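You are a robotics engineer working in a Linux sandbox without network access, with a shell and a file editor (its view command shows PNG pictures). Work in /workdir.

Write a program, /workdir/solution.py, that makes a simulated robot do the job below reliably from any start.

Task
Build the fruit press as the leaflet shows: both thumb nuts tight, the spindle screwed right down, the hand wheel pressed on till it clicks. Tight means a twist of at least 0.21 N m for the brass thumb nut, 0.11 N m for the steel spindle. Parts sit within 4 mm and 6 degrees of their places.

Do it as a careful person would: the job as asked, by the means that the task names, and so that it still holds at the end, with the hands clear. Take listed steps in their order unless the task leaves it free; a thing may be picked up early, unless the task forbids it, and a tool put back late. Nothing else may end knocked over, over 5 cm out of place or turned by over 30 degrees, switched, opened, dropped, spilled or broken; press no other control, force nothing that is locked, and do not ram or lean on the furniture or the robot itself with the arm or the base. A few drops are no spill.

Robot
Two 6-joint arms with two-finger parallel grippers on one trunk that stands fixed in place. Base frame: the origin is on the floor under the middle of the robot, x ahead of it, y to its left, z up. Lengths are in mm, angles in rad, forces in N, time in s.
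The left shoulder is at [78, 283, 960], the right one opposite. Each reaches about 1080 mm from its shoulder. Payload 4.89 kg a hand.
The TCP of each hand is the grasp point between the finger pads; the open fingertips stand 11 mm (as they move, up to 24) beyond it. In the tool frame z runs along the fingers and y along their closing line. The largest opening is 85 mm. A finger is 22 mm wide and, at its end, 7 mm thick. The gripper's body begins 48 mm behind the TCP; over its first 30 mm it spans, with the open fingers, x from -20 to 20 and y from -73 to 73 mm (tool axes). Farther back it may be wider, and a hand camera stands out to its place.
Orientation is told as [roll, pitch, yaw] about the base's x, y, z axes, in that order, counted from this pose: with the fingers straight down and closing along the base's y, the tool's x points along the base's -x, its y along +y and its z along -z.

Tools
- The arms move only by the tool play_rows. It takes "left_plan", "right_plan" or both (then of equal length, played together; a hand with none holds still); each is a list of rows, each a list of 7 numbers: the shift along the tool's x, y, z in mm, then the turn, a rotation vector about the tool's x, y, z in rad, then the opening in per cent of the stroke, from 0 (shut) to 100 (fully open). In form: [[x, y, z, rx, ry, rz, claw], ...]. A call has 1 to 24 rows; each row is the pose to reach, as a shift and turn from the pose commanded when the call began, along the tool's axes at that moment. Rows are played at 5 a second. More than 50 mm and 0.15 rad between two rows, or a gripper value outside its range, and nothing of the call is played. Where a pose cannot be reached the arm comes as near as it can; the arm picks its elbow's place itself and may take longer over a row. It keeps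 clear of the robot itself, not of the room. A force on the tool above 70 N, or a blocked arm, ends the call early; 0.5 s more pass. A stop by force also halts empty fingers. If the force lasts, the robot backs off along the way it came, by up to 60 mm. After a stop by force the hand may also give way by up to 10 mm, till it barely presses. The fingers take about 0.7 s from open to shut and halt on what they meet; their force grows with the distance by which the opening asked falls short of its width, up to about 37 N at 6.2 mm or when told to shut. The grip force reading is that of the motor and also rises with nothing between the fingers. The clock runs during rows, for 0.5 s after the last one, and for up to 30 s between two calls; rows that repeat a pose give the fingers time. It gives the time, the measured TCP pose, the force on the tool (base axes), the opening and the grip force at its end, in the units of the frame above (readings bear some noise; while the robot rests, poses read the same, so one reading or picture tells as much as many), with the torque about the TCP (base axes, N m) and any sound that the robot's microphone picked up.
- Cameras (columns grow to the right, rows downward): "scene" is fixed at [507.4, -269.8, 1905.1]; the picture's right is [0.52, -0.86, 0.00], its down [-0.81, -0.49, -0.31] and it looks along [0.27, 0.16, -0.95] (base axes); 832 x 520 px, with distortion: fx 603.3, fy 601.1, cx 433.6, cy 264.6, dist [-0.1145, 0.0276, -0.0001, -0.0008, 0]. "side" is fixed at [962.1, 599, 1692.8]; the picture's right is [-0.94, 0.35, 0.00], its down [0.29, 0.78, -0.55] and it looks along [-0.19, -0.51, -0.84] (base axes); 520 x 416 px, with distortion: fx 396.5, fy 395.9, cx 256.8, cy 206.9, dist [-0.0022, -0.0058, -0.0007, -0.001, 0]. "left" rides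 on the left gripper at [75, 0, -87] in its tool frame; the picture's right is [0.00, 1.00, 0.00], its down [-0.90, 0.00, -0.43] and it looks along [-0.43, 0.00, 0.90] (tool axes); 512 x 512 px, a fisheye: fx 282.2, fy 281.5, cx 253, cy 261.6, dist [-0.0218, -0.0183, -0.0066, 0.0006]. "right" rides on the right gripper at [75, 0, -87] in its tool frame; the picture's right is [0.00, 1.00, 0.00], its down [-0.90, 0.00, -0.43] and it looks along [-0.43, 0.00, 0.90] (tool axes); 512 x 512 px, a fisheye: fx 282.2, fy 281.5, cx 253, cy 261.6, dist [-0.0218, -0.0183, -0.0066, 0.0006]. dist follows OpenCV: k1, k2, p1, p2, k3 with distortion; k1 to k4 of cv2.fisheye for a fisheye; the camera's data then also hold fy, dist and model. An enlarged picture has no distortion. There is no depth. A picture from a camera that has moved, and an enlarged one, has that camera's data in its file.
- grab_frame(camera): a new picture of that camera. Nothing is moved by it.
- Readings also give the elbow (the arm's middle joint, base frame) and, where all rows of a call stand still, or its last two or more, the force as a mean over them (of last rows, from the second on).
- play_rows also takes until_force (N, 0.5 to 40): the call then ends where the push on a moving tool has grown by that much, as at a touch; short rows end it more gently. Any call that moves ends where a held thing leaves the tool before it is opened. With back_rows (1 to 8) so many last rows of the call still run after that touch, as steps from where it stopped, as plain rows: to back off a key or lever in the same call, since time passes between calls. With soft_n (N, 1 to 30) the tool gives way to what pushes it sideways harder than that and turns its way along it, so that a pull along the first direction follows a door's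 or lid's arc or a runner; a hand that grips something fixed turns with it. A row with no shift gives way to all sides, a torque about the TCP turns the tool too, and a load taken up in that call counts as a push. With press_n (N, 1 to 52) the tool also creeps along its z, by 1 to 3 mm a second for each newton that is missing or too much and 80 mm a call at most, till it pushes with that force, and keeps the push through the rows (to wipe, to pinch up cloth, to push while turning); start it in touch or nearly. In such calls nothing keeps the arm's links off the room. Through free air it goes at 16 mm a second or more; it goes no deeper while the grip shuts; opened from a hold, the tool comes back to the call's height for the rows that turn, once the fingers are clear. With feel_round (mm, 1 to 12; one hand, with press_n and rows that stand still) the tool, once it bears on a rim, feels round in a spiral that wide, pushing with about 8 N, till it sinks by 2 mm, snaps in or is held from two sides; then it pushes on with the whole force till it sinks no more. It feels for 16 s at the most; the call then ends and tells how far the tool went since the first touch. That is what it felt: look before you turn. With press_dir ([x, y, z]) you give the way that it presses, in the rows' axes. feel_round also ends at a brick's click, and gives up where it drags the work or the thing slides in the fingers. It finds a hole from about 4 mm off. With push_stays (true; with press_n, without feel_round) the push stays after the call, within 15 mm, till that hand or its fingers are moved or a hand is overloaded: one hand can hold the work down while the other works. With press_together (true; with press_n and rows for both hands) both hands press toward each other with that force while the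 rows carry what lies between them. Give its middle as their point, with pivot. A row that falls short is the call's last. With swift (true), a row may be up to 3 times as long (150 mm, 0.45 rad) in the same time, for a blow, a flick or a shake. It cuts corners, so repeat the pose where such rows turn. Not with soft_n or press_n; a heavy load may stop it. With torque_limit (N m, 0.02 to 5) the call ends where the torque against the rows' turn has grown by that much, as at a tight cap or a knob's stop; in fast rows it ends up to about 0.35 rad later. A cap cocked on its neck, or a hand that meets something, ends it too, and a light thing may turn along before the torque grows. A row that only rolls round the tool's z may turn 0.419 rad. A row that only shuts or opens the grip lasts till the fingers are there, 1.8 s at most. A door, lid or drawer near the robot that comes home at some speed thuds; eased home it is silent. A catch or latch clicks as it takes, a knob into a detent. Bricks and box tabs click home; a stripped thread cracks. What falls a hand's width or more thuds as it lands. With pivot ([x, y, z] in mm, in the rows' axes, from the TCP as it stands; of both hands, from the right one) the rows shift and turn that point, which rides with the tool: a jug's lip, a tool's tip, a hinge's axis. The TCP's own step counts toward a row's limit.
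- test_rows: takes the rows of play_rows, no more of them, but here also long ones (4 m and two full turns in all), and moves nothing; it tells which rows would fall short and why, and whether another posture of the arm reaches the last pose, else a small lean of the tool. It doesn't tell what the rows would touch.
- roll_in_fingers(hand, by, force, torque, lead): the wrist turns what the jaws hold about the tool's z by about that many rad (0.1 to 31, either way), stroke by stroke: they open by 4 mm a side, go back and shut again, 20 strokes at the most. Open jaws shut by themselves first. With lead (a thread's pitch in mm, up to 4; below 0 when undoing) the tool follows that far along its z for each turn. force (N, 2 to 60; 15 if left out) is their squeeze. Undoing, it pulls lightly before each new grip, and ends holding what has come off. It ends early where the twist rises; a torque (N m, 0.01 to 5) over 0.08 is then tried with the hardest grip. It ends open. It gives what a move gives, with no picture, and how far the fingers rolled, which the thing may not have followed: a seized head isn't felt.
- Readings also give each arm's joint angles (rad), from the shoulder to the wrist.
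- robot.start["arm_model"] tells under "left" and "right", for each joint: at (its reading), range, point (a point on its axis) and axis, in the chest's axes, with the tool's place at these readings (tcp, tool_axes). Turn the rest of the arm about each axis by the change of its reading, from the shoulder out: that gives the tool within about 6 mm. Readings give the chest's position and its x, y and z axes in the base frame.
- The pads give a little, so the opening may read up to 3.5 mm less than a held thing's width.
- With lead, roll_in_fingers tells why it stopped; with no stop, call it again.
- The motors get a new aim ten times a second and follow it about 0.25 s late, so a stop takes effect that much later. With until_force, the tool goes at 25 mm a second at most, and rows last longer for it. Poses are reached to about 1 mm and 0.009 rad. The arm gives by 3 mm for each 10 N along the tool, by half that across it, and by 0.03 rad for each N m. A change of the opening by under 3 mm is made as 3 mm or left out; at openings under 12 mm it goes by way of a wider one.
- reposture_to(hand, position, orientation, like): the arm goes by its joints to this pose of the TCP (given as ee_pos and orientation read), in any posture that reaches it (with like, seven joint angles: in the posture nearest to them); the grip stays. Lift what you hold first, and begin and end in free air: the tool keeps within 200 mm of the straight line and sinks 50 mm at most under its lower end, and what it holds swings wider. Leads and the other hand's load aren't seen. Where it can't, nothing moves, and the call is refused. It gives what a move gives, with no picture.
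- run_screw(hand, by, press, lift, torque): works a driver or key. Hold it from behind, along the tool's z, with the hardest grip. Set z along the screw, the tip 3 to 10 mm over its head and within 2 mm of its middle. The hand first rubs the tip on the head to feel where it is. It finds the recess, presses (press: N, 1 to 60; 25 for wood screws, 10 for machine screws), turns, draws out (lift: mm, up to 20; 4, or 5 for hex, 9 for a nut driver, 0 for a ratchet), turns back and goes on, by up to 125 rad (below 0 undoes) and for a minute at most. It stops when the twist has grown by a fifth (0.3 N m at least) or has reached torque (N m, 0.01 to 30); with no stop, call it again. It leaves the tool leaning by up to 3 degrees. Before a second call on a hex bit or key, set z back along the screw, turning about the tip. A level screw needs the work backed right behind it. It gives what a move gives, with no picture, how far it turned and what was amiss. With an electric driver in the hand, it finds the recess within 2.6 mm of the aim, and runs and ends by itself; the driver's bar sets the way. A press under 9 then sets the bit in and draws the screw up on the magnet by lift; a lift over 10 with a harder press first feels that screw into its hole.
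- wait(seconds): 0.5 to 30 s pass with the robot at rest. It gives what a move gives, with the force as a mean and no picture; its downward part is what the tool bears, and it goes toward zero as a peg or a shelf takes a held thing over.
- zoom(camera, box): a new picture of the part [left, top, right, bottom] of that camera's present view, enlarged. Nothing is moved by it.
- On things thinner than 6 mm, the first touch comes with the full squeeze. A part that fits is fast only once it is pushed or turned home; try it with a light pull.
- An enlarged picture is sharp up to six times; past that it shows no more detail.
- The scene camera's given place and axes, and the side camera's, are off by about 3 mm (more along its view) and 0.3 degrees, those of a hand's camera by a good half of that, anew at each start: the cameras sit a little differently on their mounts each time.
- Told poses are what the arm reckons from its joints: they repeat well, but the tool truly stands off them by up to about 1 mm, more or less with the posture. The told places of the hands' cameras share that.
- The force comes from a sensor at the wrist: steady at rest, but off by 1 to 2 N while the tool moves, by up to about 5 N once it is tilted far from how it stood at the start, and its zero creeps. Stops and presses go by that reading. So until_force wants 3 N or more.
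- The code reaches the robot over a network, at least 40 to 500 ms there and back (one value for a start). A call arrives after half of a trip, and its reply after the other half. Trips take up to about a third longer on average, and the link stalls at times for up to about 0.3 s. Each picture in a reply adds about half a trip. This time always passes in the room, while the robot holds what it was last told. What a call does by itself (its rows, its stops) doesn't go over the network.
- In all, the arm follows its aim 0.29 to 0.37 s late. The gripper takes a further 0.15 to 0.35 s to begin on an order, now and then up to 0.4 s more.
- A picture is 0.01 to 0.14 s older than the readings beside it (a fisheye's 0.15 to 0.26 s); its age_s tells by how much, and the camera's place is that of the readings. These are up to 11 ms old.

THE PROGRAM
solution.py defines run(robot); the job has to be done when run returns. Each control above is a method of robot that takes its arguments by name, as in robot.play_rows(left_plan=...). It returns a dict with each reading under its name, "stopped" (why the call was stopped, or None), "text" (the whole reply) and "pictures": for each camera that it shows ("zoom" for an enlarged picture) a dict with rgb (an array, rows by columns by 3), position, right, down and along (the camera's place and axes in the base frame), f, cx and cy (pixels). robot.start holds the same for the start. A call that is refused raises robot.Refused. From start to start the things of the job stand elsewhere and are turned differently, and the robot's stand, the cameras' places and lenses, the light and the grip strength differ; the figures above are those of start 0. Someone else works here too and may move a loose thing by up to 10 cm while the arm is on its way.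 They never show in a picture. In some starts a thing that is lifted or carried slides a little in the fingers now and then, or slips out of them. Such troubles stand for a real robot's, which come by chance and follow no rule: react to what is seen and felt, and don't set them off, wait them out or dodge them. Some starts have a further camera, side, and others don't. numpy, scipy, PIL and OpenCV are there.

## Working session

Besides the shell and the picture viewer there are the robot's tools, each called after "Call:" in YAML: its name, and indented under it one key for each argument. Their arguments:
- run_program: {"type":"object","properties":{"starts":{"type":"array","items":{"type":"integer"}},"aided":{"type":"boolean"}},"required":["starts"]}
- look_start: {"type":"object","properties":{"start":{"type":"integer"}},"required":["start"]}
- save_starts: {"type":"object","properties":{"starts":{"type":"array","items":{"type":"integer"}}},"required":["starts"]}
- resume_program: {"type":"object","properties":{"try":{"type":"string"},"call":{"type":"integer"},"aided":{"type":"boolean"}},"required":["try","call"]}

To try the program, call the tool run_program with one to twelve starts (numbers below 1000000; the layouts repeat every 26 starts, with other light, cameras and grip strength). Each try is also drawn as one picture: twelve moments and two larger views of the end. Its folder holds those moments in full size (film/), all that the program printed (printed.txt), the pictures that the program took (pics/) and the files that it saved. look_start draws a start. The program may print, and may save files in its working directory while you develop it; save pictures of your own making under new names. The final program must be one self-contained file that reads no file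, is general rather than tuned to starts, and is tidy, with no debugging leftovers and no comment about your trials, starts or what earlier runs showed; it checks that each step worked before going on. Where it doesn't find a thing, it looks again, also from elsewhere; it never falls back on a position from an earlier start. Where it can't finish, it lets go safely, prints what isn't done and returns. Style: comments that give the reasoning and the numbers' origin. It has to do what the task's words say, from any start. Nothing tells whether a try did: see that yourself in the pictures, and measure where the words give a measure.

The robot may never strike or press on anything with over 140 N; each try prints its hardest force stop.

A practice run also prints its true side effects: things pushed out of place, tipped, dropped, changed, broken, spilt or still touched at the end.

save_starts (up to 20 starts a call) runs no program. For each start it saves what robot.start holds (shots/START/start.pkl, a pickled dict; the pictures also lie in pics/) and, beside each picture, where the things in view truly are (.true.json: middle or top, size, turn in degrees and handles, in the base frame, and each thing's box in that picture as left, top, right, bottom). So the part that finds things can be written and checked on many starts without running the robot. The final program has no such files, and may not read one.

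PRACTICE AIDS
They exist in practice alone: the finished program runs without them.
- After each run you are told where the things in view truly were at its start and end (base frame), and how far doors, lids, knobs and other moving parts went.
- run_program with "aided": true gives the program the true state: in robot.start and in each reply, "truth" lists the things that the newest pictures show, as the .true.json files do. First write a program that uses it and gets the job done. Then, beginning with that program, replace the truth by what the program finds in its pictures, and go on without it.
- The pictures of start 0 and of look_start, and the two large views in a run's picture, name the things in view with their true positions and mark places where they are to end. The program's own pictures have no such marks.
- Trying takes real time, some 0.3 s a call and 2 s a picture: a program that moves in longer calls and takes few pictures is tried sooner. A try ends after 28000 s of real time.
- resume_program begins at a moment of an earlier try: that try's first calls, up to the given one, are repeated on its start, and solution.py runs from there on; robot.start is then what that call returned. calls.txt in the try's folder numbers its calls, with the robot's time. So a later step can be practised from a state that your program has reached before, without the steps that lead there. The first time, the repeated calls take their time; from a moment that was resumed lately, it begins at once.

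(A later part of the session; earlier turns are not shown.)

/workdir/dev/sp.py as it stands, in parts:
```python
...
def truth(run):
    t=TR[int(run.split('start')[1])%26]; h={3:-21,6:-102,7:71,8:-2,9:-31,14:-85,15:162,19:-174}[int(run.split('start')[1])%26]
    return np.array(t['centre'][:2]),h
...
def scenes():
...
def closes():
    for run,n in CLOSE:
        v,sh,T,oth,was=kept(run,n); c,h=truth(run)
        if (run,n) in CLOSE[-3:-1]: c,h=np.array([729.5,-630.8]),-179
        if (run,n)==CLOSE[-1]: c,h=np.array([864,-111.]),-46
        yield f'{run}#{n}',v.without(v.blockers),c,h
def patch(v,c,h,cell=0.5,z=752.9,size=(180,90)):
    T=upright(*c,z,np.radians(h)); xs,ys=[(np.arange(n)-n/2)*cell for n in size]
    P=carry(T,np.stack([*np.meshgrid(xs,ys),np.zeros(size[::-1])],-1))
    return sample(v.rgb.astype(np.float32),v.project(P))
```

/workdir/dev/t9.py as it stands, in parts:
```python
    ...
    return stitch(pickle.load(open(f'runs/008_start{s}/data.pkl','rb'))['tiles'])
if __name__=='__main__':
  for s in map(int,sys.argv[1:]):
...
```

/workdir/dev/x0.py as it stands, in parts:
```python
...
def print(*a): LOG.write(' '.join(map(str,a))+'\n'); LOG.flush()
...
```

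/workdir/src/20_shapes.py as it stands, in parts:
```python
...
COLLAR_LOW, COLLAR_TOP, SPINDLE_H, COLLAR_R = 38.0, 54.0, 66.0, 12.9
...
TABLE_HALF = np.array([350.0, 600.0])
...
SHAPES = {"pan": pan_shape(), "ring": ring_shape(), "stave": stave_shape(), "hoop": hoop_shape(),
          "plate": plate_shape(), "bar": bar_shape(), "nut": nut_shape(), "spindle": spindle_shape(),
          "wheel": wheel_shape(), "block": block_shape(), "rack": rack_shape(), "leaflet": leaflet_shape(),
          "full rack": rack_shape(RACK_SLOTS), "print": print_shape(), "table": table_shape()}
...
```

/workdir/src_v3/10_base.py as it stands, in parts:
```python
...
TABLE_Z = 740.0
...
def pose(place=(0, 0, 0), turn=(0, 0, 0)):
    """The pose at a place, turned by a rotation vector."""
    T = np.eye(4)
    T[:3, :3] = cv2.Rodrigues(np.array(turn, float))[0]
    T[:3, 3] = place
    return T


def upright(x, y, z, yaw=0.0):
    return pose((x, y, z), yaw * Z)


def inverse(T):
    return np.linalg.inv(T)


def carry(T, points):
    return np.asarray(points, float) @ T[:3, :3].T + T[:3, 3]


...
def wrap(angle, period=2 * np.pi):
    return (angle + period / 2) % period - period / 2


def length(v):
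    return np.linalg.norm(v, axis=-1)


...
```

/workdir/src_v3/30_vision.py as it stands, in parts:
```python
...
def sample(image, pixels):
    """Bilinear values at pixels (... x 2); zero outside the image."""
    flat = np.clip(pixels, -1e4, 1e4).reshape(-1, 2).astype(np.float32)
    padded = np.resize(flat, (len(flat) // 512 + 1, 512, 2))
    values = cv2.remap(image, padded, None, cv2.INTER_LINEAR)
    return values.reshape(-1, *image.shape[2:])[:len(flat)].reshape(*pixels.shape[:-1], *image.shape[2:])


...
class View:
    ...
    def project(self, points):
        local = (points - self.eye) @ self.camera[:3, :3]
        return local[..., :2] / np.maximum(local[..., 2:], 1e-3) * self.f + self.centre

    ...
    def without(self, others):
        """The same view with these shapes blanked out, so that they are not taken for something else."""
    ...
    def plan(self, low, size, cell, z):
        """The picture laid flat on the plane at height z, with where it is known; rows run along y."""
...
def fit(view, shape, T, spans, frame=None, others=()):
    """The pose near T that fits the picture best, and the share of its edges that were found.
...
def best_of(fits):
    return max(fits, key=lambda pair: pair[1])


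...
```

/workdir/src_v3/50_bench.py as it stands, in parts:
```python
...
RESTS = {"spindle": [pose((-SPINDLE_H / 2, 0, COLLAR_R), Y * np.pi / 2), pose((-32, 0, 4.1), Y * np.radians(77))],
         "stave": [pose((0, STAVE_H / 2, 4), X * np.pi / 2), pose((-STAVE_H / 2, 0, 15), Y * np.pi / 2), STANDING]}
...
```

```bash
cd /workdir && cat dev/build.py dev/dbg.py dev/sp.py dev/t32.py dev/lib.py dev/lg.sh dev/res.py dev/x5.py dev/t25.py; ls runs; df -h . | tail -1
```

```text
import glob,sys
src=''.join(open(f).read() for f in sorted(glob.glob('/workdir/src/*.py')))
for extra in sys.argv[1:]: src+='\n\n'+open('/workdir/dev/'+extra).read()
open('/workdir/solution.py','w').write(src.rstrip('\n')+'\n')
import pickle as _pickle
_ROBOT=[None]; _N=[0]
def _fmt(x):
    if isinstance(x,np.ndarray) and x.shape==(4,4): return str(np.r_[x[:3,3],np.degrees(turn_of(x))].round(1).tolist())
    if isinstance(x,np.ndarray): return str(x.round(2).tolist())
    if isinstance(x,float): return '%.2f'%x
    return str(x)
def note(*a):
    with open('log.txt','a') as f: print('#%d'%_CALLS[0],*[_fmt(x) for x in a],file=f)
_CALLS=[0]
def keep(kind,view,shape,T,others,quality,was):
    _N[0]+=1
    if view.tool is None: note('scene',kind,quality,T); return
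    d=inverse(was)@T
    note('see',_N[0],kind,quality,T,'d',np.r_[T[:3,3]-was[:3,3],np.degrees(turn_of(T@inverse(was)))].round(1),_true(kind,T))
    im=np.uint8(np.clip(view.rgb[:,:,::-1],0,255)).copy()
    for u in view.project(view.visible(shape,T,others)[0]):
        cv2.circle(im,tuple(np.int32(u*16)),13,(255,0,255),-1,cv2.LINE_AA,4)
    cv2.putText(im,'%d %s %.2f'%(_N[0],kind,quality),(4,22),0,0.8,(0,0,0),4); cv2.putText(im,'%d %s %.2f'%(_N[0],kind,quality),(4,22),0,0.8,(255,255,255),2)
    cv2.imwrite('v%03d.jpg'%_N[0],im)
    _pickle.dump(dict(kind=kind,rgb=np.uint8(np.clip(view.rgb,0,255)),camera=view.camera,f=view.f,centre=view.centre,tool=view.tool,
        gap=[k for k,g in GRIPPERS.items() if view.blockers and g is view.blockers[0][0]],T=T,was=was,
        others=[([k for k in SHAPES if SHAPES[k] is s][0],t) for s,t in others]),open('v%03d.pkl'%_N[0],'wb'))
class _Spy:
    def __init__(self,robot): self._r=robot; self.start=robot.start; self.Refused=robot.Refused
    def __getattr__(self,name):
        f=getattr(self._r,name)
        def call(**k):
            _CALLS[0]+=1
            r=f(**k)
            if name=='zoom': _TRUTH[0]=r.get('truth')
            if r.get('stopped') and 'as much as was asked' not in r['stopped'] or name=='roll_in_fingers' or any(w in r['text'].lower() for w in ('sound','click','thud','crack','heard')):
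                with open('texts.txt','a') as g: print('#%d'%_CALLS[0],name,{a:b for a,b in k.items() if 'plan' not in a},' | '.join(l for l in r['text'].split('\n') if not l.startswith(('left','right','chest'))),file=g)
            return r
        return call
def spy(robot): return _Spy(robot)
def save_bench(job):
    b=job.bench
    _pickle.dump(dict(table=b.table,things=[(t.kind,t.T,b.things.index(t.holder) if t.holder else None,t.astray) for t in b.things],
        mounts=[a.mount for a in job.arms],sags=[a.sag for a in job.arms],aims=[a.aim for a in job.arms],
        parts=[b.things.index(j.part) if j.part else None for j in job.steps],err=job.scene_error,n=_N[0]),open('bench%d.pkl'%_CALLS[0],'wb'))
def load_bench(job,d):
    b=job.bench; b.table=d['table']
    for k,T,h,r in d['things']: b.add(k,T).astray=r
    for t,w in zip(b.things,d['things']): t.holder=None if w[2] is None else b.things[w[2]]
    for a,m,g in zip(job.arms,d['mounts'],d['sags']): a.mount=m; a.sag=g; a.aim=a.measured; a.adrift=True
    job.steps=leaflet_steps(b); job.scene_error=d['err']; _N[0]=d['n']
    for j,k in zip(job.steps,d['parts']): j.part=None if k is None else b.things[k]
_TRUTH=[None]
_NAMES=dict(pan='pan',ring='ring',stave='stave',hoop='hoop',plate='plate',bar='bar',nut='nut',spindle='spindle')
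def _true(kind,T):
    c=carry(T,np.mean(SHAPES[kind].bounds,0))
    L=[t for t in _TRUTH[0] or [] if kind in _NAMES and t['name'].split()[-1]==kind]
    if not L: return ''
    t=min(L,key=lambda t:length(t['centre']-c)); e=(c-t['centre']).round().astype(int)
    return ('ERR%s'%e.tolist() if np.abs(e).max()>2 else '')+(' TILT%d'%t['tilt'] if t['tilt']>1 else '')
exec(open('/workdir/dev/lib.py').read())
TR={}
for s in (3,6,7,8,9,14,15,19):
    J=json.load(open(f'/workdir/shots/{s}/pics/000_scene.true.json'))
    J=[v for v in J.values() if isinstance(v,list) and v and isinstance(v[0],dict)][0] if isinstance(J,dict) else J
    TR[s]=[t for t in J if 'spindle' in t['name']][0]
RUNS=['016_start3','018_start15','019_start32','019_start33','019_start34','019_start35','019_start40','019_start45','020_start29','020_start61','020_start66','024_start58','024_start59','024_start60','024_start67','024_start71']
def truth(run):
    t=TR[int(run.split('start')[1])%26]; h={3:-21,6:-102,7:71,8:-2,9:-31,14:-85,15:162,19:-174}[int(run.split('start')[1])%26]
    return np.array(t['centre'][:2]),h
def logbench(run):
    b=Bench(); seen=[]
    for l in open(f'/workdir/runs/{run}/log.txt'):
        if ' see ' in l: break
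        if ' find ' in l:
            kind=l[l.index('find ')+5:l.index('[')].strip(); a=np.array(eval(l[l.index('['):l.index(']')+1])); T=pose(a[:3],np.radians(a[3:])); q=float(l.split()[-1])
            if kind=='spindle' or q<0.3: continue
            if kind=='full rack':
                r=b.add('rack',T); [b.add('stave',T@s,r) for s in RACK_SLOTS]
            else: b.add('leaflet' if kind=='print' else kind,T)
    return b
def scenes():
    import os
    if not os.path.exists('/workdir/dbg/spscenes.pkl'):
        D={}
        for run in RUNS:
            v=runscene(run); b=logbench(run); b.table=search(v,SHAPES['table'],[STANDING],(800,-400),(1200,400),[0],5.0)[0]
            w=v.without(b.shapes()+[(SHAPES['table'],b.table)])
            D[run]=(np.uint8(np.clip(v.rgb,0,255)),v.camera,v.f,v.centre,np.uint8(w.known),b.table)
        pickle.dump(D,open('/workdir/dbg/spscenes.pkl','wb'))
    for run,d in pickle.load(open('/workdir/dbg/spscenes.pkl','rb')).items():
        yield run,View(d[0],d[1],d[2],d[3],np.float32(d[4])),d[5]
CLOSE=[('020_start29',73),('020_start61',120),('020_start66',82),('024_start58',71),('024_start59',102),('024_start60',102),('024_start60',110),('024_start60',118),('024_start67',10),('024_start71',77),('024_start71',85),('024_start71',93),('024_start58',81),('024_start58',90),('024_start67',26)]
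def closes():
    for run,n in CLOSE:
        v,sh,T,oth,was=kept(run,n); c,h=truth(run)
        if (run,n) in CLOSE[-3:-1]: c,h=np.array([729.5,-630.8]),-179
        if (run,n)==CLOSE[-1]: c,h=np.array([864,-111.]),-46
        yield f'{run}#{n}',v.without(v.blockers),c,h
def patch(v,c,h,cell=0.5,z=752.9,size=(180,90)):
    T=upright(*c,z,np.radians(h)); xs,ys=[(np.arange(n)-n/2)*cell for n in size]
    P=carry(T,np.stack([*np.meshgrid(xs,ys),np.zeros(size[::-1])],-1))
    return sample(v.rgb.astype(np.float32),v.project(P))
exec(open('/workdir/dev/lib.py').read())
ims=[];seen=set()
for f in sorted(glob.glob('/workdir/runs/0[12]*/log.txt')):
    run=f.split('/')[3]; cnt=0
    L=open(f).read().split('\n')
    for a,b in zip(L,L[1:]):
        w=a.split()
        if len(w)>4 and w[1]=='see' and w[3]=='spindle' and 'TILT' in a and int(a.split('TILT')[1])>70 and ('cost' in b or 'not lie' in b):
            cnt+=1
            if cnt>3: continue
            n=int(w[2]); v,sh,T,oth,was=kept(run,n)
            mid=carry(was,33*Z); t0=time.time()
            v2=v.without(v.blockers)
            t,q=best_of([fit(v2,sh,was,[14,14,0,0,0,0.2],pose(mid)),search(v2,sh,RESTS['spindle'],mid[:2]-40,mid[:2]+40,cell=1.0)])
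            print(run,n,'old',w[4],'new %.2f'%q,carry(t,33*Z).round(1),'%.0f'%np.degrees(np.arctan2(t[1,2],t[0,2])),'%.1fs'%(time.time()-t0))
            c=v.project(carry(t,33*Z)).astype(int); im=overlay(v,[(sh,t)],1.0); x,y=np.clip(c-150,0,512-300)
            ims.append(cv2.resize(im[y:y+300,x:x+300],(240,240),interpolation=cv2.INTER_AREA))
while len(ims)%6: ims.append(ims[0]*0)
cv2.imwrite('dbg/m.png',np.vstack([np.hstack(ims[i:i+6]) for i in range(0,len(ims),6)]))
import glob, sys, pickle, time, json
import numpy as np, cv2
np.set_printoptions(suppress=True,precision=2,linewidth=200)
for f in sorted(glob.glob('/workdir/src/*.py')): exec(compile(open(f).read(),f,'exec'))
sys.path.insert(0,'/workdir/dev')
from mont import mont
def vz(z,mount=None):
    v=View(z['rgb'],camera_pose(z),z['f'],(z['cx'],z['cy'])); v.tool=v.camera@inverse(CAMERA)
    if mount is not None: v.camera=v.tool@mount
    return v
def overlay(v,items,k=1.0,txt=None):
    im=cv2.resize(np.uint8(np.clip(v.rgb[:,:,::-1],0,255)),None,fx=k,fy=k,interpolation=cv2.INTER_CUBIC)
    for j,it in enumerate(items):
        P=it if isinstance(it,np.ndarray) else v.visible(*it)[0]
        for u in v.project(P):
            if np.abs(u).max()<9000: cv2.circle(im,tuple(np.int32(((u+.5)*k-.5)*16)),13,[(0,255,255),(255,0,255),(255,255,0),(0,0,255)][j%4],-1,cv2.LINE_AA,4)
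    if txt: cv2.putText(im,txt,(4,18),0,0.6,(0,0,0),3); cv2.putText(im,txt,(4,18),0,0.6,(255,255,255),1)
    return im
def six(T): return np.r_[T[:3,3],np.degrees(turn_of(T))]
def hv(d):
    v=View(d['rgb'],d['camera'],d['f'],d['centre']); v.tool=d['tool']; v.blockers=[(gripper_shape(d['gap']),v.tool)]; return v
def scene(s):
    f=glob.glob(f'/workdir/runs/*_start{s}/scene.pkl')
    if f:
        D=pickle.load(open(f[0],'rb')); return View(D['rgb'],D['camera'],D['f'],D['centre'],np.float32(D['known']))
    return stitch(pickle.load(open(f'/workdir/runs/008_start{s}/data.pkl','rb'))['tiles'])
def note(*a): pass
def keep(*a,**k): pass
def world(s):
    b=Bench(); b.table,W=pickle.load(open(f'/workdir/dbg/world{s}.pkl','rb'))
    for k,T,h in W: b.add(k,T,None if h is None else b.things[h])
    return b
class FakeRobot:
    def __init__(self,s): self.start=pickle.load(open(f'/workdir/shots/{s}/start.pkl','rb'))
def kept(run,n):
    d=pickle.load(open(glob.glob(f'/workdir/runs/{run:03d}_*/v{n:03d}.pkl' if isinstance(run,int) else f'/workdir/runs/{run}/v{n:03d}.pkl')[0],'rb'))
    v=View(d['rgb'],d['camera'],d['f'],d['centre']); v.tool=d['tool']; v.blockers=[(gripper_shape(g),v.tool) for g in d['gap']]
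    return v,SHAPES[d['kind']],d['T'],[(SHAPES[k],t) for k,t in d['others']],d['was']
def loadjob(run,s,call):
    ns=dict(globals()); exec(open('/workdir/dev/dbg.py').read(),ns)
    d=pickle.load(open(f'/workdir/runs/{run:03d}_start{s}/bench{call}.pkl','rb'))
    job=Job(FakeRobot(s)); ns['load_bench'](job,d)
    for a,T in zip(job.arms,d['aims']): a.aim=T
    return job
def runscene(run,after=0,camera_z=1800):
    """stitched scene (or side, camera_z=0) view of a run: first group of fixed-camera zooms after that call"""
    P=[]
    for f in sorted(glob.glob(f'/workdir/runs/{run}/pics/*_zoom.json')):
        if int(f.split('/')[-1].split('_')[0])<=after: continue
        d=json.load(open(f))
        if d['position'][2]>1500 and (not P or d['position']==P[0]['position']):
            d['rgb']=cv2.imread(f[:-4]+'png')[:,:,::-1].copy(); P.append(d)
        elif P: break
    return stitch(P)
#!/bin/bash
# lg.sh run start [sed range]
f=/workdir/runs/$(printf %03d $1)_start$2/log.txt
grep -v ' find ' $f | sed -e 's/stopped in row \([0-9]*\) ([a-z]* hand): the force on the tool changed.*tool got/TOUCH/' -e 's/the twist at the wrist rose to the torque asked for/TIGHT/' -e 's/, /,/g' -e 's/-0\.0\b/0/g' -e 's/\.0\b//g' | sed -n "${3:-1,\$}p"
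def resumed(robot,run,s,bench,call):
    st=_pickle.load(open(f'/workdir/shots/{s}/start.pkl','rb'))
    robot=spy(robot); _CALLS[0]=call
    robot.start={**robot.start,'arm_model':st['arm_model'],'pictures':st['pictures']}
    job=Job(robot); load_bench(job,_pickle.load(open(f'/workdir/runs/{run:03d}_start{s}/bench{bench}.pkl','rb')))
    return job
def run(robot):
    job=resumed(robot,20,36,241,299)
    hoop=job.bench.one('hoop'); hoop.T=pose((770.6,-2.3,868),np.radians([-1.1,0.8,47.3]))
    job.steps=job.steps[:10]
    job.straighten=lambda *a:None
    job.stand_clear()
    job.work(); job.withdraw()
exec(open('/workdir/dev/lib.py').read())
# offline: pulls and the whole sequence of plans
for s in map(int,sys.argv[1:]):
    job=Job(FakeRobot(s)); b=job.bench=world(s); pan=b.one('pan'); job.steps=leaflet_steps(b); out=[]; t0=time.time(); C=[0]
    def note(*a):
        if a[0]=='cost': C[0]=a[1]
    def tag(p): return f'{p.thing.kind[:3]}:{p.arm.side[0]}{int(round(np.degrees(p.grip.lean)))}'+('e' if p.grip.width==30 else '')+(f'c{C[0]:.0f}' if C[0]>5 else '')
    def take(p): job.last=p
    def set_down(arm,goal,holder): job.last.thing.T=goal; job.last.thing.holder=holder; out.append('ASIDE-'+tag(job.last))
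    job.take=take; job.set_down=set_down
    try:
        for _ in range(4):
            pull=job.plan_pull()
            if not pull: break
            for th in pull[1]: job.move_aside(th,pull[0])
            pan.T=shifted(pan.T,pull[0][1]); out.append('PULL%s(%.0fs)'%(np.array(pull[0])[1:,:2].round().tolist(),time.time()-t0))
        out.append('strain%.1f'%job.strain(pan.T))
        for j in job.steps:
            p=job.plan(j,sorted(b.loose(j.kind),key=lambda t:-t.T[0,3])); out.append(tag(p)); p.thing.T=shifted(p.goal,-j.run*Z); p.thing.holder=pan; j.part=p.thing
    except Trouble as e: out.append('FAIL '+str(e))
    print(s,' '.join(out),'%.0fs'%(time.time()-t0),flush=True)
002_start0
003_start0
004_start0
005_start0
006_start0
007_start0
008_start14
008_start15
008_start3
008_start5
008_start7
008_start9
009_start0
009_start1
009_start10
009_start11
009_start12
009_start13
009_start16
009_start17
009_start2
009_start4
009_start6
009_start8
010_start3
011_start0
012_start0
013_start0
014_start0
015_start0
016_start1
016_start2
016_start3
016_start4
017_start2
018_start15
018_start2
019_start31
019_start32
019_start33
019_start34
019_start35
019_start40
019_start42
019_start45
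020_start26
020_start27
020_start29
020_start30
020_start36
020_start37
020_start38
020_start39
020_start43
020_start44
020_start61
020_start66
022_start36
023_start36
024_start54
024_start57
024_start58
024_start59
024_start60
024_start62
024_start64
024_start65
024_start67
024_start68
024_start70
024_start71
/dev/vda        252G  6.8G   75G   9% /
```

```bash
cd /workdir && cat > dev/t33.py <<'EOF'
exec(open('/workdir/dev/sp.py').read())
ims=[]
for run,v,table in scenes():
    c,h=truth(run)
    p=patch(v,c,h,0.5,size=(220,110)); p=np.uint8(np.clip(p[:,:,::-1],0,255)).copy(); cv2.putText(p,run[4:],(2,10),0,0.4,(0,0,255),1); ims.append(p)
for name,v,c,h in closes():
    p=patch(v,c,h,0.5,size=(220,110)); p=np.uint8(np.clip(p[:,:,::-1],0,255)).copy(); cv2.putText(p,name[4:],(2,10),0,0.4,(0,0,255),1); ims.append(p)
while len(ims)%4: ims.append(ims[0]*0)
im=np.vstack([np.hstack(ims[i:i+4]) for i in range(0,len(ims),4)])
cv2.imwrite('dbg/m.png',cv2.resize(im,None,fx=1.4,fy=1.4,interpolation=cv2.INTER_CUBIC))
EOF
python3 dev/t33.py
```

```text
(no output)
```

View /workdir/dbg/m.png

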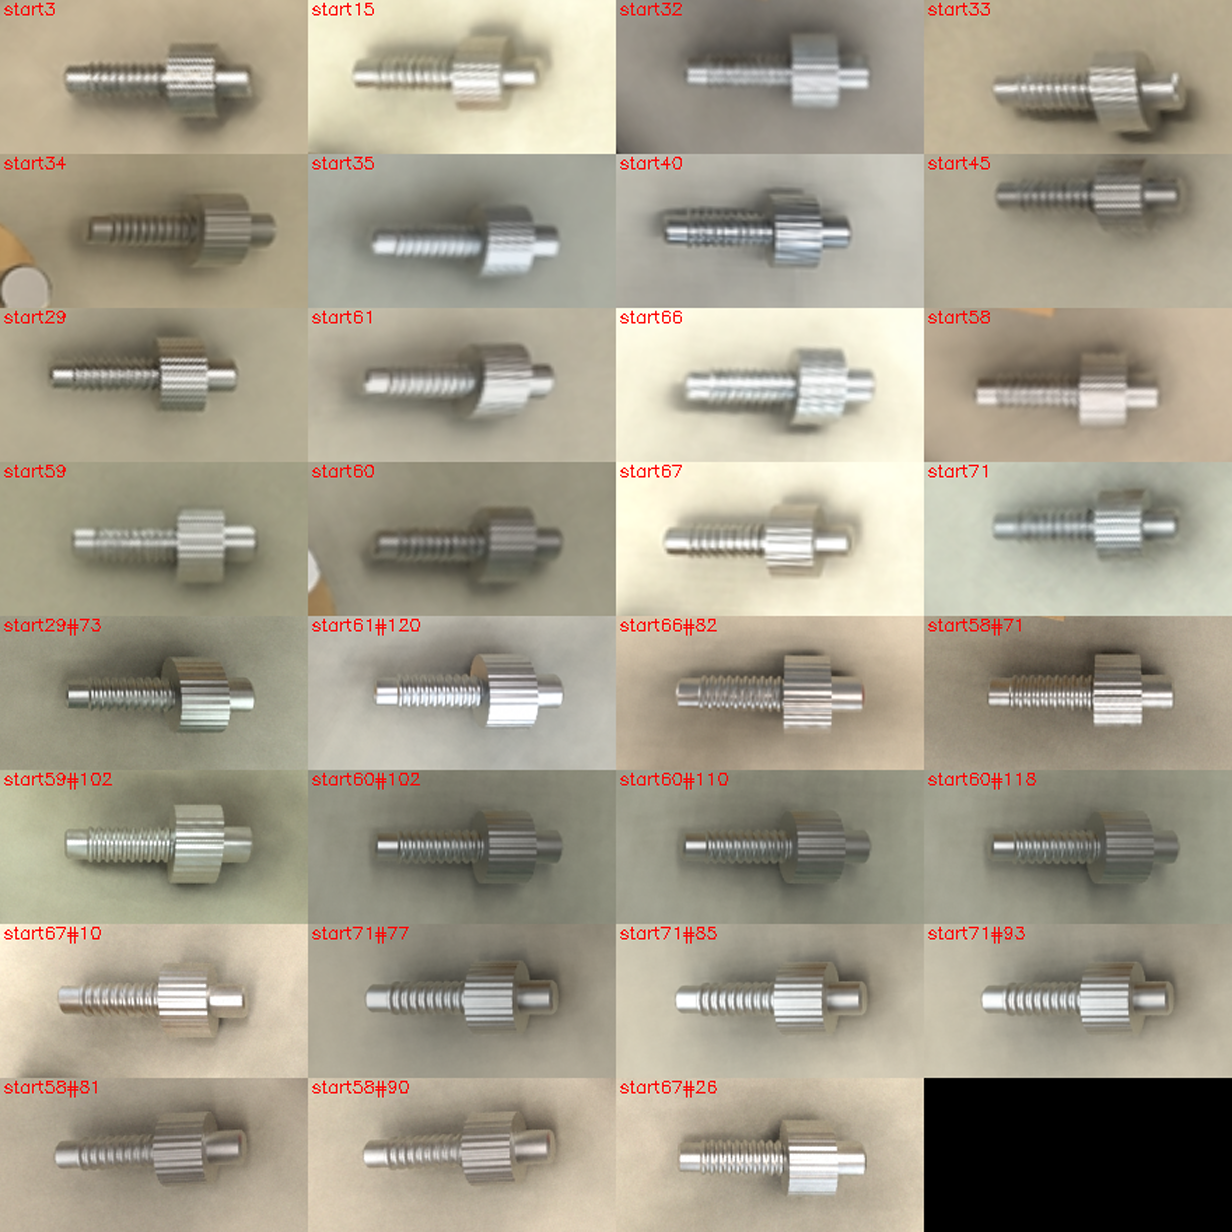

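```bash
cd /workdir && cat > dev/t34.py <<'EOF'
exec(open('/workdir/dev/sp.py').read())
ims=[]
def feat(v,c,h):
    cell=0.5
    T=upright(*c,752.9,np.radians(h)); size=(220,110); xs,ys=[(np.arange(n)-n/2)*cell for n in size]
    P=carry(T,np.stack([*np.meshgrid(xs,ys),np.zeros(size[::-1])],-1))
    flat=sample(v.image,v.project(P))
    d=length(flat-cv2.GaussianBlur(flat,(0,0),1.0/cell))
    d=cv2.GaussianBlur(d**2,(0,0),0.7/cell)
    return np.uint8(255*d/(d+2.5**2))
for run,v,table in scenes():
    c,h=truth(run); ims.append(feat(v,c,h))
for name,v,c,h in closes(): ims.append(feat(v,c,h))
while len(ims)%4: ims.append(ims[0]*0)
im=np.vstack([np.hstack(ims[i:i+4]) for i in range(0,len(ims),4)])
cv2.imwrite('dbg/m.png',im)
EOF
python3 dev/t34.py
```

```text
(no output)
```

View /workdir/dbg/m.png

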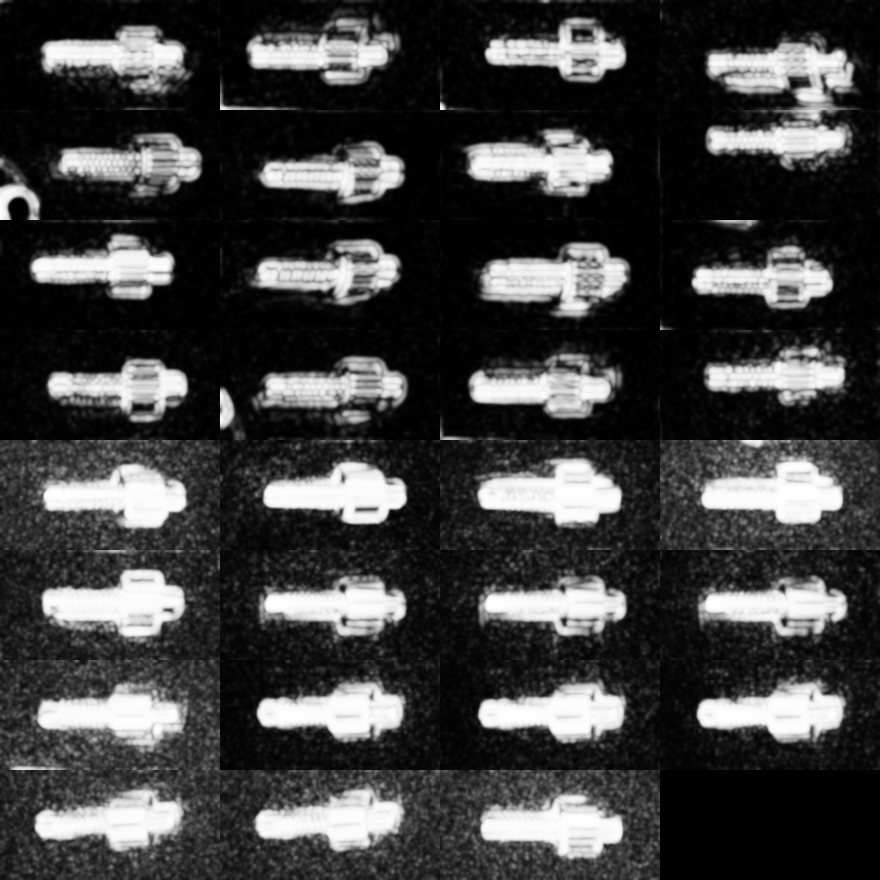

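```bash
cd /workdir && cp src_v3/20_shapes.py src/20_shapes.py && diff -r src src_v3; grep -h "see.*spindle.*TILT" runs/0[12]*/log.txt | sed 's/.*TILT/TILT/' | sort | uniq -c; grep -n "spindle" runs/024_start58/log.txt | cut -c1-170 | head -40
```

```text
      2 TILT2
      4 TILT78
     41 TILT90
13:#12 spindle in block 0.18
14:#12 find spindle [783.5, -434.3, 752.9, 76.6, 64.2, -76.6] 0.51
148:#295 see 71 spindle 0.56 [781.5, -438.7, 752.9, 77.6, 63.5, -77.6] d [1.9, 0.2, 0.0, -0.0, -0.0, -1.4] ERR[-4, 0, 0] TILT90
151:#295 PLAN aside spindle right 0.52 26 [723.7, -436.6, 746.0, 0.0, 0.0, -14.5]
152:#298 see 72 spindle 0.73 [786.2, -440.8, 752.9, 78.3, 63.0, -78.3] d [4.7, -2.1, 0.0, 0.0, -0.0, -0.9]  TILT90
160:#313 scene spindle 0.00 [786.6, -440.8, 752.9, 78.3, 63.0, -78.3]
161:#313 scene spindle 0.24 [727.6, -443.4, 746.0, 0.0, 0.0, -14.5]
162:#313 scene spindle 0.25 [727.5, -443.5, 746.0, 0.0, 0.0, 0.5]
163:#313 find spindle [762.7, -626.5, 752.9, -126.7, 1.3, 126.7] 0.48
165:#315 see 81 spindle 0.39 [763.2, -620.3, 752.9, 125.0, 4.8, -125.0] d [0.5, 6.2, 0.0, -0.0, 0.0, 5.6] ERR[-1, 5, 0] TILT90
166:#315 TROUBLE the spindle does not lie where it seemed to
172:#323 scene spindle 0.49 [762.9, -629.7, 752.9, -126.7, 1.2, 126.7]
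173:#323 scene spindle 0.21 [727.5, -442.8, 746.0, 0.0, 0.0, -14.5]
174:#323 scene spindle 0.26 [723.5, -444.6, 746.0, 0.0, 0.0, 0.5]
175:#323 find spindle [762.8, -626.9, 752.9, -126.5, 1.8, 126.5] 0.47
177:#325 see 90 spindle 0.43 [763.2, -621.3, 752.9, 125.6, 3.6, -125.6] d [0.4, 5.2, 0.0, -0.0, -0.0, 4.4] ERR[-1, 5, 0] TILT90
180:#325 PLAN aside spindle right -0.79 26 [723.7, -436.6, 746.0, 0.0, 0.0, -44.5]
181:#328 see 91 spindle 0.80 [762.1, -630.1, 752.9, -1.1, -90.0, -1.1] d [-1.1, -8.9, 0.0, 0.0, 0.0, -4.6]  TILT90
183:#336 see 92 spindle 0.91 [722.9, -435.7, 787.9, -0.0, 0.1, -44.5] d [-0.5, 0.7, -0.8, 0.3, 0.1, -0.1] 
186:#339 see 94 spindle 0.93 [723.9, -436.4, 788.3, -0.0, -0.1, -44.6] d [0.1, -0.0, -0.3, -0.1, -0.1, -0.1] 
189:#342 see 96 spindle 0.92 [723.4, -437.0, 789.3, -0.0, -0.1, -44.5] d [0.0, 0.0, -0.3, 0.0, -0.0, 0.1] 
192:#345 see 98 spindle 0.93 [724.4, -436.7, 788.7, 0.0, -0.0, -44.6] d [-0.0, 0.0, 0.1, 0.0, 0.0, -0.1] 
195:#348 see 100 spindle 0.93 [723.1, -436.9, 789.4, 0.0, -0.1, -44.4] d [0.0, -0.0, -0.1, -0.0, -0.0, 0.2] 
198:#351 see 102 spindle 0.93 [723.9, -436.0, 789.3, 0.0, -0.1, -44.6] d [-0.0, 0.0, -0.1, 0.0, -0.0, -0.2] 
227:#354 see 104 spindle 0.92 [724.0, -436.9, 788.6, 0.2, 0.3, -59.6] d [0.1, -0.1, 0.2, -0.1, -0.0, -0.0] 
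229:#357 see 106 spindle 0.92 [723.3, -436.4, 789.2, 0.1, -0.1, -59.4] d [-0.1, 0.0, -0.0, 0.0, 0.1, 0.1] 
```

```bash
cd /workdir && grep "see.*spindle.*TILT78" runs/0[12]*/log.txt | cut -c1-190; grep "see.*spindle.*TILT90" runs/0[12]*/log.txt | awk '{print $1,$3,$5}' | sed 's/runs\///; s/\/log.txt//' | tr '\n' ';'
```

```text
runs/019_start35/log.txt:#320 see 79 spindle 0.37 [783.7, -377.2, 752.9, 117.7, -18.4, 117.7] d [-8.1, -11.9, 0.0, 0.0, 0.0, 8.6] ERR[-5, -1, 2] TILT78
runs/020_start61/log.txt:#417 see 121 spindle 0.01 [779.8, -378.6, 752.9, 108.5, -32.2, 108.5] d [-13.1, -9.0, 0.0, 0.0, -0.0, -2.2] ERR[-94, 26, 1] TILT78
runs/020_start61/log.txt:#443 see 131 spindle 0.56 [875.4, -404.3, 744.1, 25.5, 74.0, -32.1] d [3.8, 7.0, -8.8, 143.8, -105.7, 20.3]  TILT78
runs/020_start61/log.txt:#446 see 132 spindle 0.60 [875.5, -404.0, 744.1, 91.6, -31.6, 115.1] d [0.1, 0.3, 0.0, -0.0, 0.0, 0.0]  TILT78
018_start15:#65 10 0.81;019_start32:#311 75 0.69;019_start33:#323 75 0.62;019_start34:#310 73 0.55;019_start35:#300 71 0.34;019_start45:#322 75 0.71;020_start29:#336 73 0.61;020_start29:#339 74 0.47;020_start61:#414 120 0.59;020_start66:#350 82 0.63;020_start66:#354 83 0.75;024_start58:#295 71 0.56;024_start58:#298 72 0.73;024_start58:#315 81 0.39;024_start58:#325 90 0.43;024_start58:#328 91 0.80;024_start59:#377 102 0.69;024_start59:#380 103 0.68;024_start60:#383 102 0.37;024_start60:#396 110 0.32;024_start60:#409 118 0.36;024_start60:#422 126 0.34;024_start60:#435 134 0.46;024_start60:#438 135 0.54;024_start67:#64 10 0.51;024_start67:#67 11 0.10;024_start67:#86 26 0.58;024_start67:#104 41 0.56;024_start67:#122 56 0.58;024_start67:#140 71 0.57;024_start67:#158 86 0.57;024_start67:#176 101 0.55;024_start67:#194 116 0.58;024_start71:#322 77 0.42;024_start71:#332 85 0.39;024_start71:#342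 93 0.38;024_start71:#352 101 0.39;024_start71:#362 109 0.42;024_start71:#372 117 0.41;024_start71:#382 125 0.40;024_start71:#392 133 0.40;
```

```bash
cd /workdir && cat > dev/t35.py <<'EOF'
exec(open('/workdir/dev/sp.py').read())
def search_ribbed(view, shape, rest, low, high):
    origin = np.array(low) - 45
    flat, known = view.plan(origin, [int(high[k] - low[k]) + 91 for k in (0, 1)], 1.0, TABLE_Z + COLLAR_R)
    detail = cv2.GaussianBlur(length(flat - cv2.GaussianBlur(flat, (0, 0), 1.0)) ** 2, (0, 0), 0.7)
    busy = np.float32(known * detail / (detail + 4 + 3 * np.median(detail[known > 0])))
    best = None, 0.0
    for yaw in np.radians(np.arange(0, 360, 5)):
        inside = np.zeros((91, 91), np.uint8)
        for corners in shape.corners:
            hull = cv2.convexHull(np.int32(16 * (carry(upright(45, 45, 0, yaw) @ rest, corners)[:, :2])))
            cv2.fillConvexPoly(inside, hull, 1, shift=4)
        away = cv2.distanceTransform(1 - inside, cv2.DIST_L2, 5)
        around = (away > 2.5) & (away < 8)
        kernel = np.float32(inside / inside.sum() - around / around.sum())
        _, score, _, (column, row) = cv2.minMaxLoc(cv2.matchTemplate(busy, kernel, cv2.TM_CCORR))
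        best = best_of([best, (upright(low[0] + column, low[1] + row, TABLE_Z, yaw) @ rest, score)])
    return best
sh=SHAPES['spindle']; R=RESTS['spindle']
def rep(name,T,q,c,h,t0,extra=''):
    m=carry(T,33*Z); hh=np.degrees(np.arctan2(T[1,2],T[0,2]))
    print(name,'%.2f'%q,(m[:2]-c).round(1),'%.0f'%wrap(hh-h,360),'%.1fs'%(time.time()-t0),extra)
if __name__=='__main__':
  for run,v,table in scenes():
    c,h=truth(run); t0=time.time(); low,high=table[:2,3]-TABLE_HALF+12,table[:2,3]+TABLE_HALF-12
    T,q=search_ribbed(v,sh,R[0],low,high); t1=time.time()
    q2=search_ribbed(v.without([(sh,T)]),sh,R[0],low,high)[1]
    rep(run,T,q,c,h,t0+time.time()-t1,'next %.2f'%q2)
  for name,v,c,h in closes():
    t0=time.time(); T,q=search_ribbed(v,sh,R[0],c-43,c+37)
    f=[fit(v,sh,T@inverse(R[0])@r,[3,3,0,0,0,0.08],pose(carry(T,33*Z))) for r in R]
    rep(name,T,q,c,h,t0,' | '.join('%.2f %s %.0f'%(b,(carry(a,33*Z)[:2]-c).round(1),wrap(np.degrees(np.arctan2(a[1,2],a[0,2]))-h,360)) for a,b in f))
EOF
python3 dev/t35.py
```

```text
016_start3 0.71 [ 1.5 -0.5] 1 0.6s next 0.21
018_start15 0.61 [ 5.5 -0.6] -2 0.5s next 0.15
019_start32 0.72 [-1.8 -2.3] 2 0.5s next 0.15
019_start33 0.54 [-5.8  6.1] -1 0.5s next 0.07
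019_start34 0.62 [11.  -1.7] 2 0.5s next 0.14
019_start35 0.70 [3.9 2.7] 1 0.5s next 0.18
019_start40 0.69 [-2.2  5.2] 5 0.5s next 0.20
019_start45 0.70 [-3.9 12.3] -1 0.5s next 0.17
020_start29 0.79 [-4.7 -1.5] 1 0.5s next 0.18
020_start61 0.64 [-1.5 -1.3] -4 0.5s next 0.14
020_start66 0.55 [-1.8  3.5] 160 0.4s next 0.37
024_start58 0.71 [2.8 4. ] -3 0.4s next 0.15
024_start59 0.69 [0.  4.2] -1 0.4s next 0.15
024_start60 0.57 [2.8 0.9] -3 0.4s next 0.08
024_start67 0.66 [ 3.7 -2.8] -2 0.4s next 0.14
024_start71 0.72 [-2.4  4.8] -1 0.5s next 0.15
020_start29#73 0.72 [3. 0.] 1 0.1s 0.62 [ 0.8 -0. ] 0 | 0.45 [ 2.7 -0.6] -2
020_start61#120 0.77 [ 2. -2.] 1 0.1s 0.60 [ 0.3 -1.5] 0 | 0.48 [ 2.1 -2.4] -2
020_start66#82 0.69 [-1.  1.] 0 0.1s 0.57 [-2.8 -0.1] 1 | 0.38 [-2.5 -0.1] -4
024_start58#71 0.71 [-1.  0.] -3 0.2s 0.50 [-1.8 -0.6] -1 | 0.46 [-1.3  0.3] -6
024_start59#102 0.64 [1. 2.] -1 0.1s 0.70 [1.3 0.7] -0 | 0.53 [1.6 3. ] 1
024_start60#102 0.66 [3. 0.] 2 0.1s 0.53 [ 1.1 -0.3] -0 | 0.30 [0.3 3. ] 1
024_start60#110 0.63 [3. 0.] 2 0.1s 0.57 [ 1.  -0.3] -0 | 0.40 [ 0.2 -0.2] -0
024_start60#118 0.62 [3. 1.] 2 0.1s 0.58 [ 1.  -0.2] -0 | 0.32 [0.3 3.1] -2
024_start67#10 0.67 [0. 0.] 3 0.1s 0.51 [0.3 0.3] 0 | 0.37 [-1.   1.1] 3
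024_start71#77 0.74 [0. 2.] -1 0.1s 0.60 [-0.3  1.4] -0 | 0.39 [-2.4  1.2] -1
024_start71#85 0.73 [-1.  1.] -1 0.1s 0.59 [-0.7  1. ] -0 | 0.40 [-3.1  0.7] -1
024_start71#93 0.72 [1. 2.] -1 0.2s 0.60 [-0.2  1.1] -0 | 0.40 [-1.3  1. ] -1
024_start58#81 0.65 [2. 2.] -6 0.1s 0.59 [0.9 1.8] -3 | 0.38 [-0.9  1.9] -3
024_start58#90 0.66 [3. 2.] -1 0.1s 0.58 [0.8 2. ] -2 | 0.40 [-0.3  2. ] -3
024_start67#26 0.68 [1. 0.] 1 0.1s 0.58 [0.3 0.4] 1 | 0.45 [ 0.8 -2.6] -0
```

```bash
cd /workdir && cat dev/slides.py; grep -h "TROUBLE" runs/019*/log.txt runs/020*/log.txt runs/024*/log.txt | sed 's/^#[0-9]* //; s/[0-9.]* mm/N mm/' | cut -c1-90 | sort | uniq -c | sort -rn; ls runs/024_start58 | grep -v '^v[0-9]' | tr '\n' ' '
```

```text
import glob,re,sys,numpy as np
for f in sorted(sum([glob.glob(f'/workdir/runs/{int(r):03d}_*/log.txt') for r in sys.argv[1:]],[])):
    L=open(f).read().split('\n'); out=[]; kind=None
    for a,b in zip(L,L[1:]):
        if ' PLAN ' in a: kind=a.split('PLAN')[1].split('[')[0].strip()
        if 'gripped' in a and ' see ' in b:
            d=np.array(eval(re.search(r' d (\[.*?\])',b).group(1)))
            if np.abs(d).max()>1.6 or 'ERR' in b: out.append('%s: %s q%s d%s %s'%(b.split()[0],kind,b.split()[4],d.tolist(),b.split(']')[2] if 'ERR' in b else ''))
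        if 'lowered' in a and 'None' not in a or 'lowered None' in a and abs(float(a.split()[3]))>2: out.append('%s %s short %s'%(a.split()[0],kind,re.findall(r'(-?\d+\.\d\d) \[',a)[-1]))
        if 'TROUBLE' in a or 'STRAIGHT' in a: out.append(a[:90])
        if ' see ' in a and 'ERR' in a and 'pan' not in a and ' 0.00 ' not in a: out.append('%s %s %s q%s %s'%(*a.split()[:1],*a.split()[2:5],a[a.index('ERR'):]))
    print(f.split('/')[3],*out[:14],sep='\n    ')
     13 TROUBLE the spindle does not lie where it seemed to
      7 TROUBLE not found again: bar
      7 TROUBLE no hand can get at the spindle
      6 TROUBLE there is no place to put the spindle down
      6 TROUBLE the stave stops N mm short of its place
      6 TROUBLE the block does not show where it should be
      5 TROUBLE the right arm was stopped on its way: stopped in row 4 (right hand): the held thin
      3 TROUBLE the right arm was stopped on its way: stopped in row 5 (right hand): the held thin
      2 TROUBLE the spindle does not show where it should be
      2 TROUBLE the right arm was stopped on its way: stopped in row 6 (right hand): the held thin
      2 TROUBLE the right arm was stopped on its way: stopped in row 5 (right hand): the force on 
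      2 TROUBLE the fingers shut to N mm on the hoop
      1 TROUBLE the stave sits N mm off its place
      1 TROUBLE the right arm was stopped on its way: stopped in row 7 (right hand): the held thin
      1 TROUBLE the right arm was stopped on its way: stopped in row 12 (right hand): the held thi
      1 TROUBLE the right arm has no clear way
      1 TROUBLE the left arm was stopped on its way: stopped in row 4 (left hand): the force on th
      1 TROUBLE the hoop sits N mm off its place
      1 TROUBLE the fingers shut to N mm on the ring
      1 TROUBLE the fingers shut to N mm on the plate
      1 TROUBLE the bar slipped out of the fingers
bench101.pkl bench118.pkl bench134.pkl bench154.pkl bench172.pkl bench200.pkl bench218.pkl bench235.pkl bench263.pkl bench291.pkl bench32.pkl bench50.pkl bench66.pkl bench83.pkl calls.txt film film.png log.txt pics printed.txt solution.py texts.txt 
```

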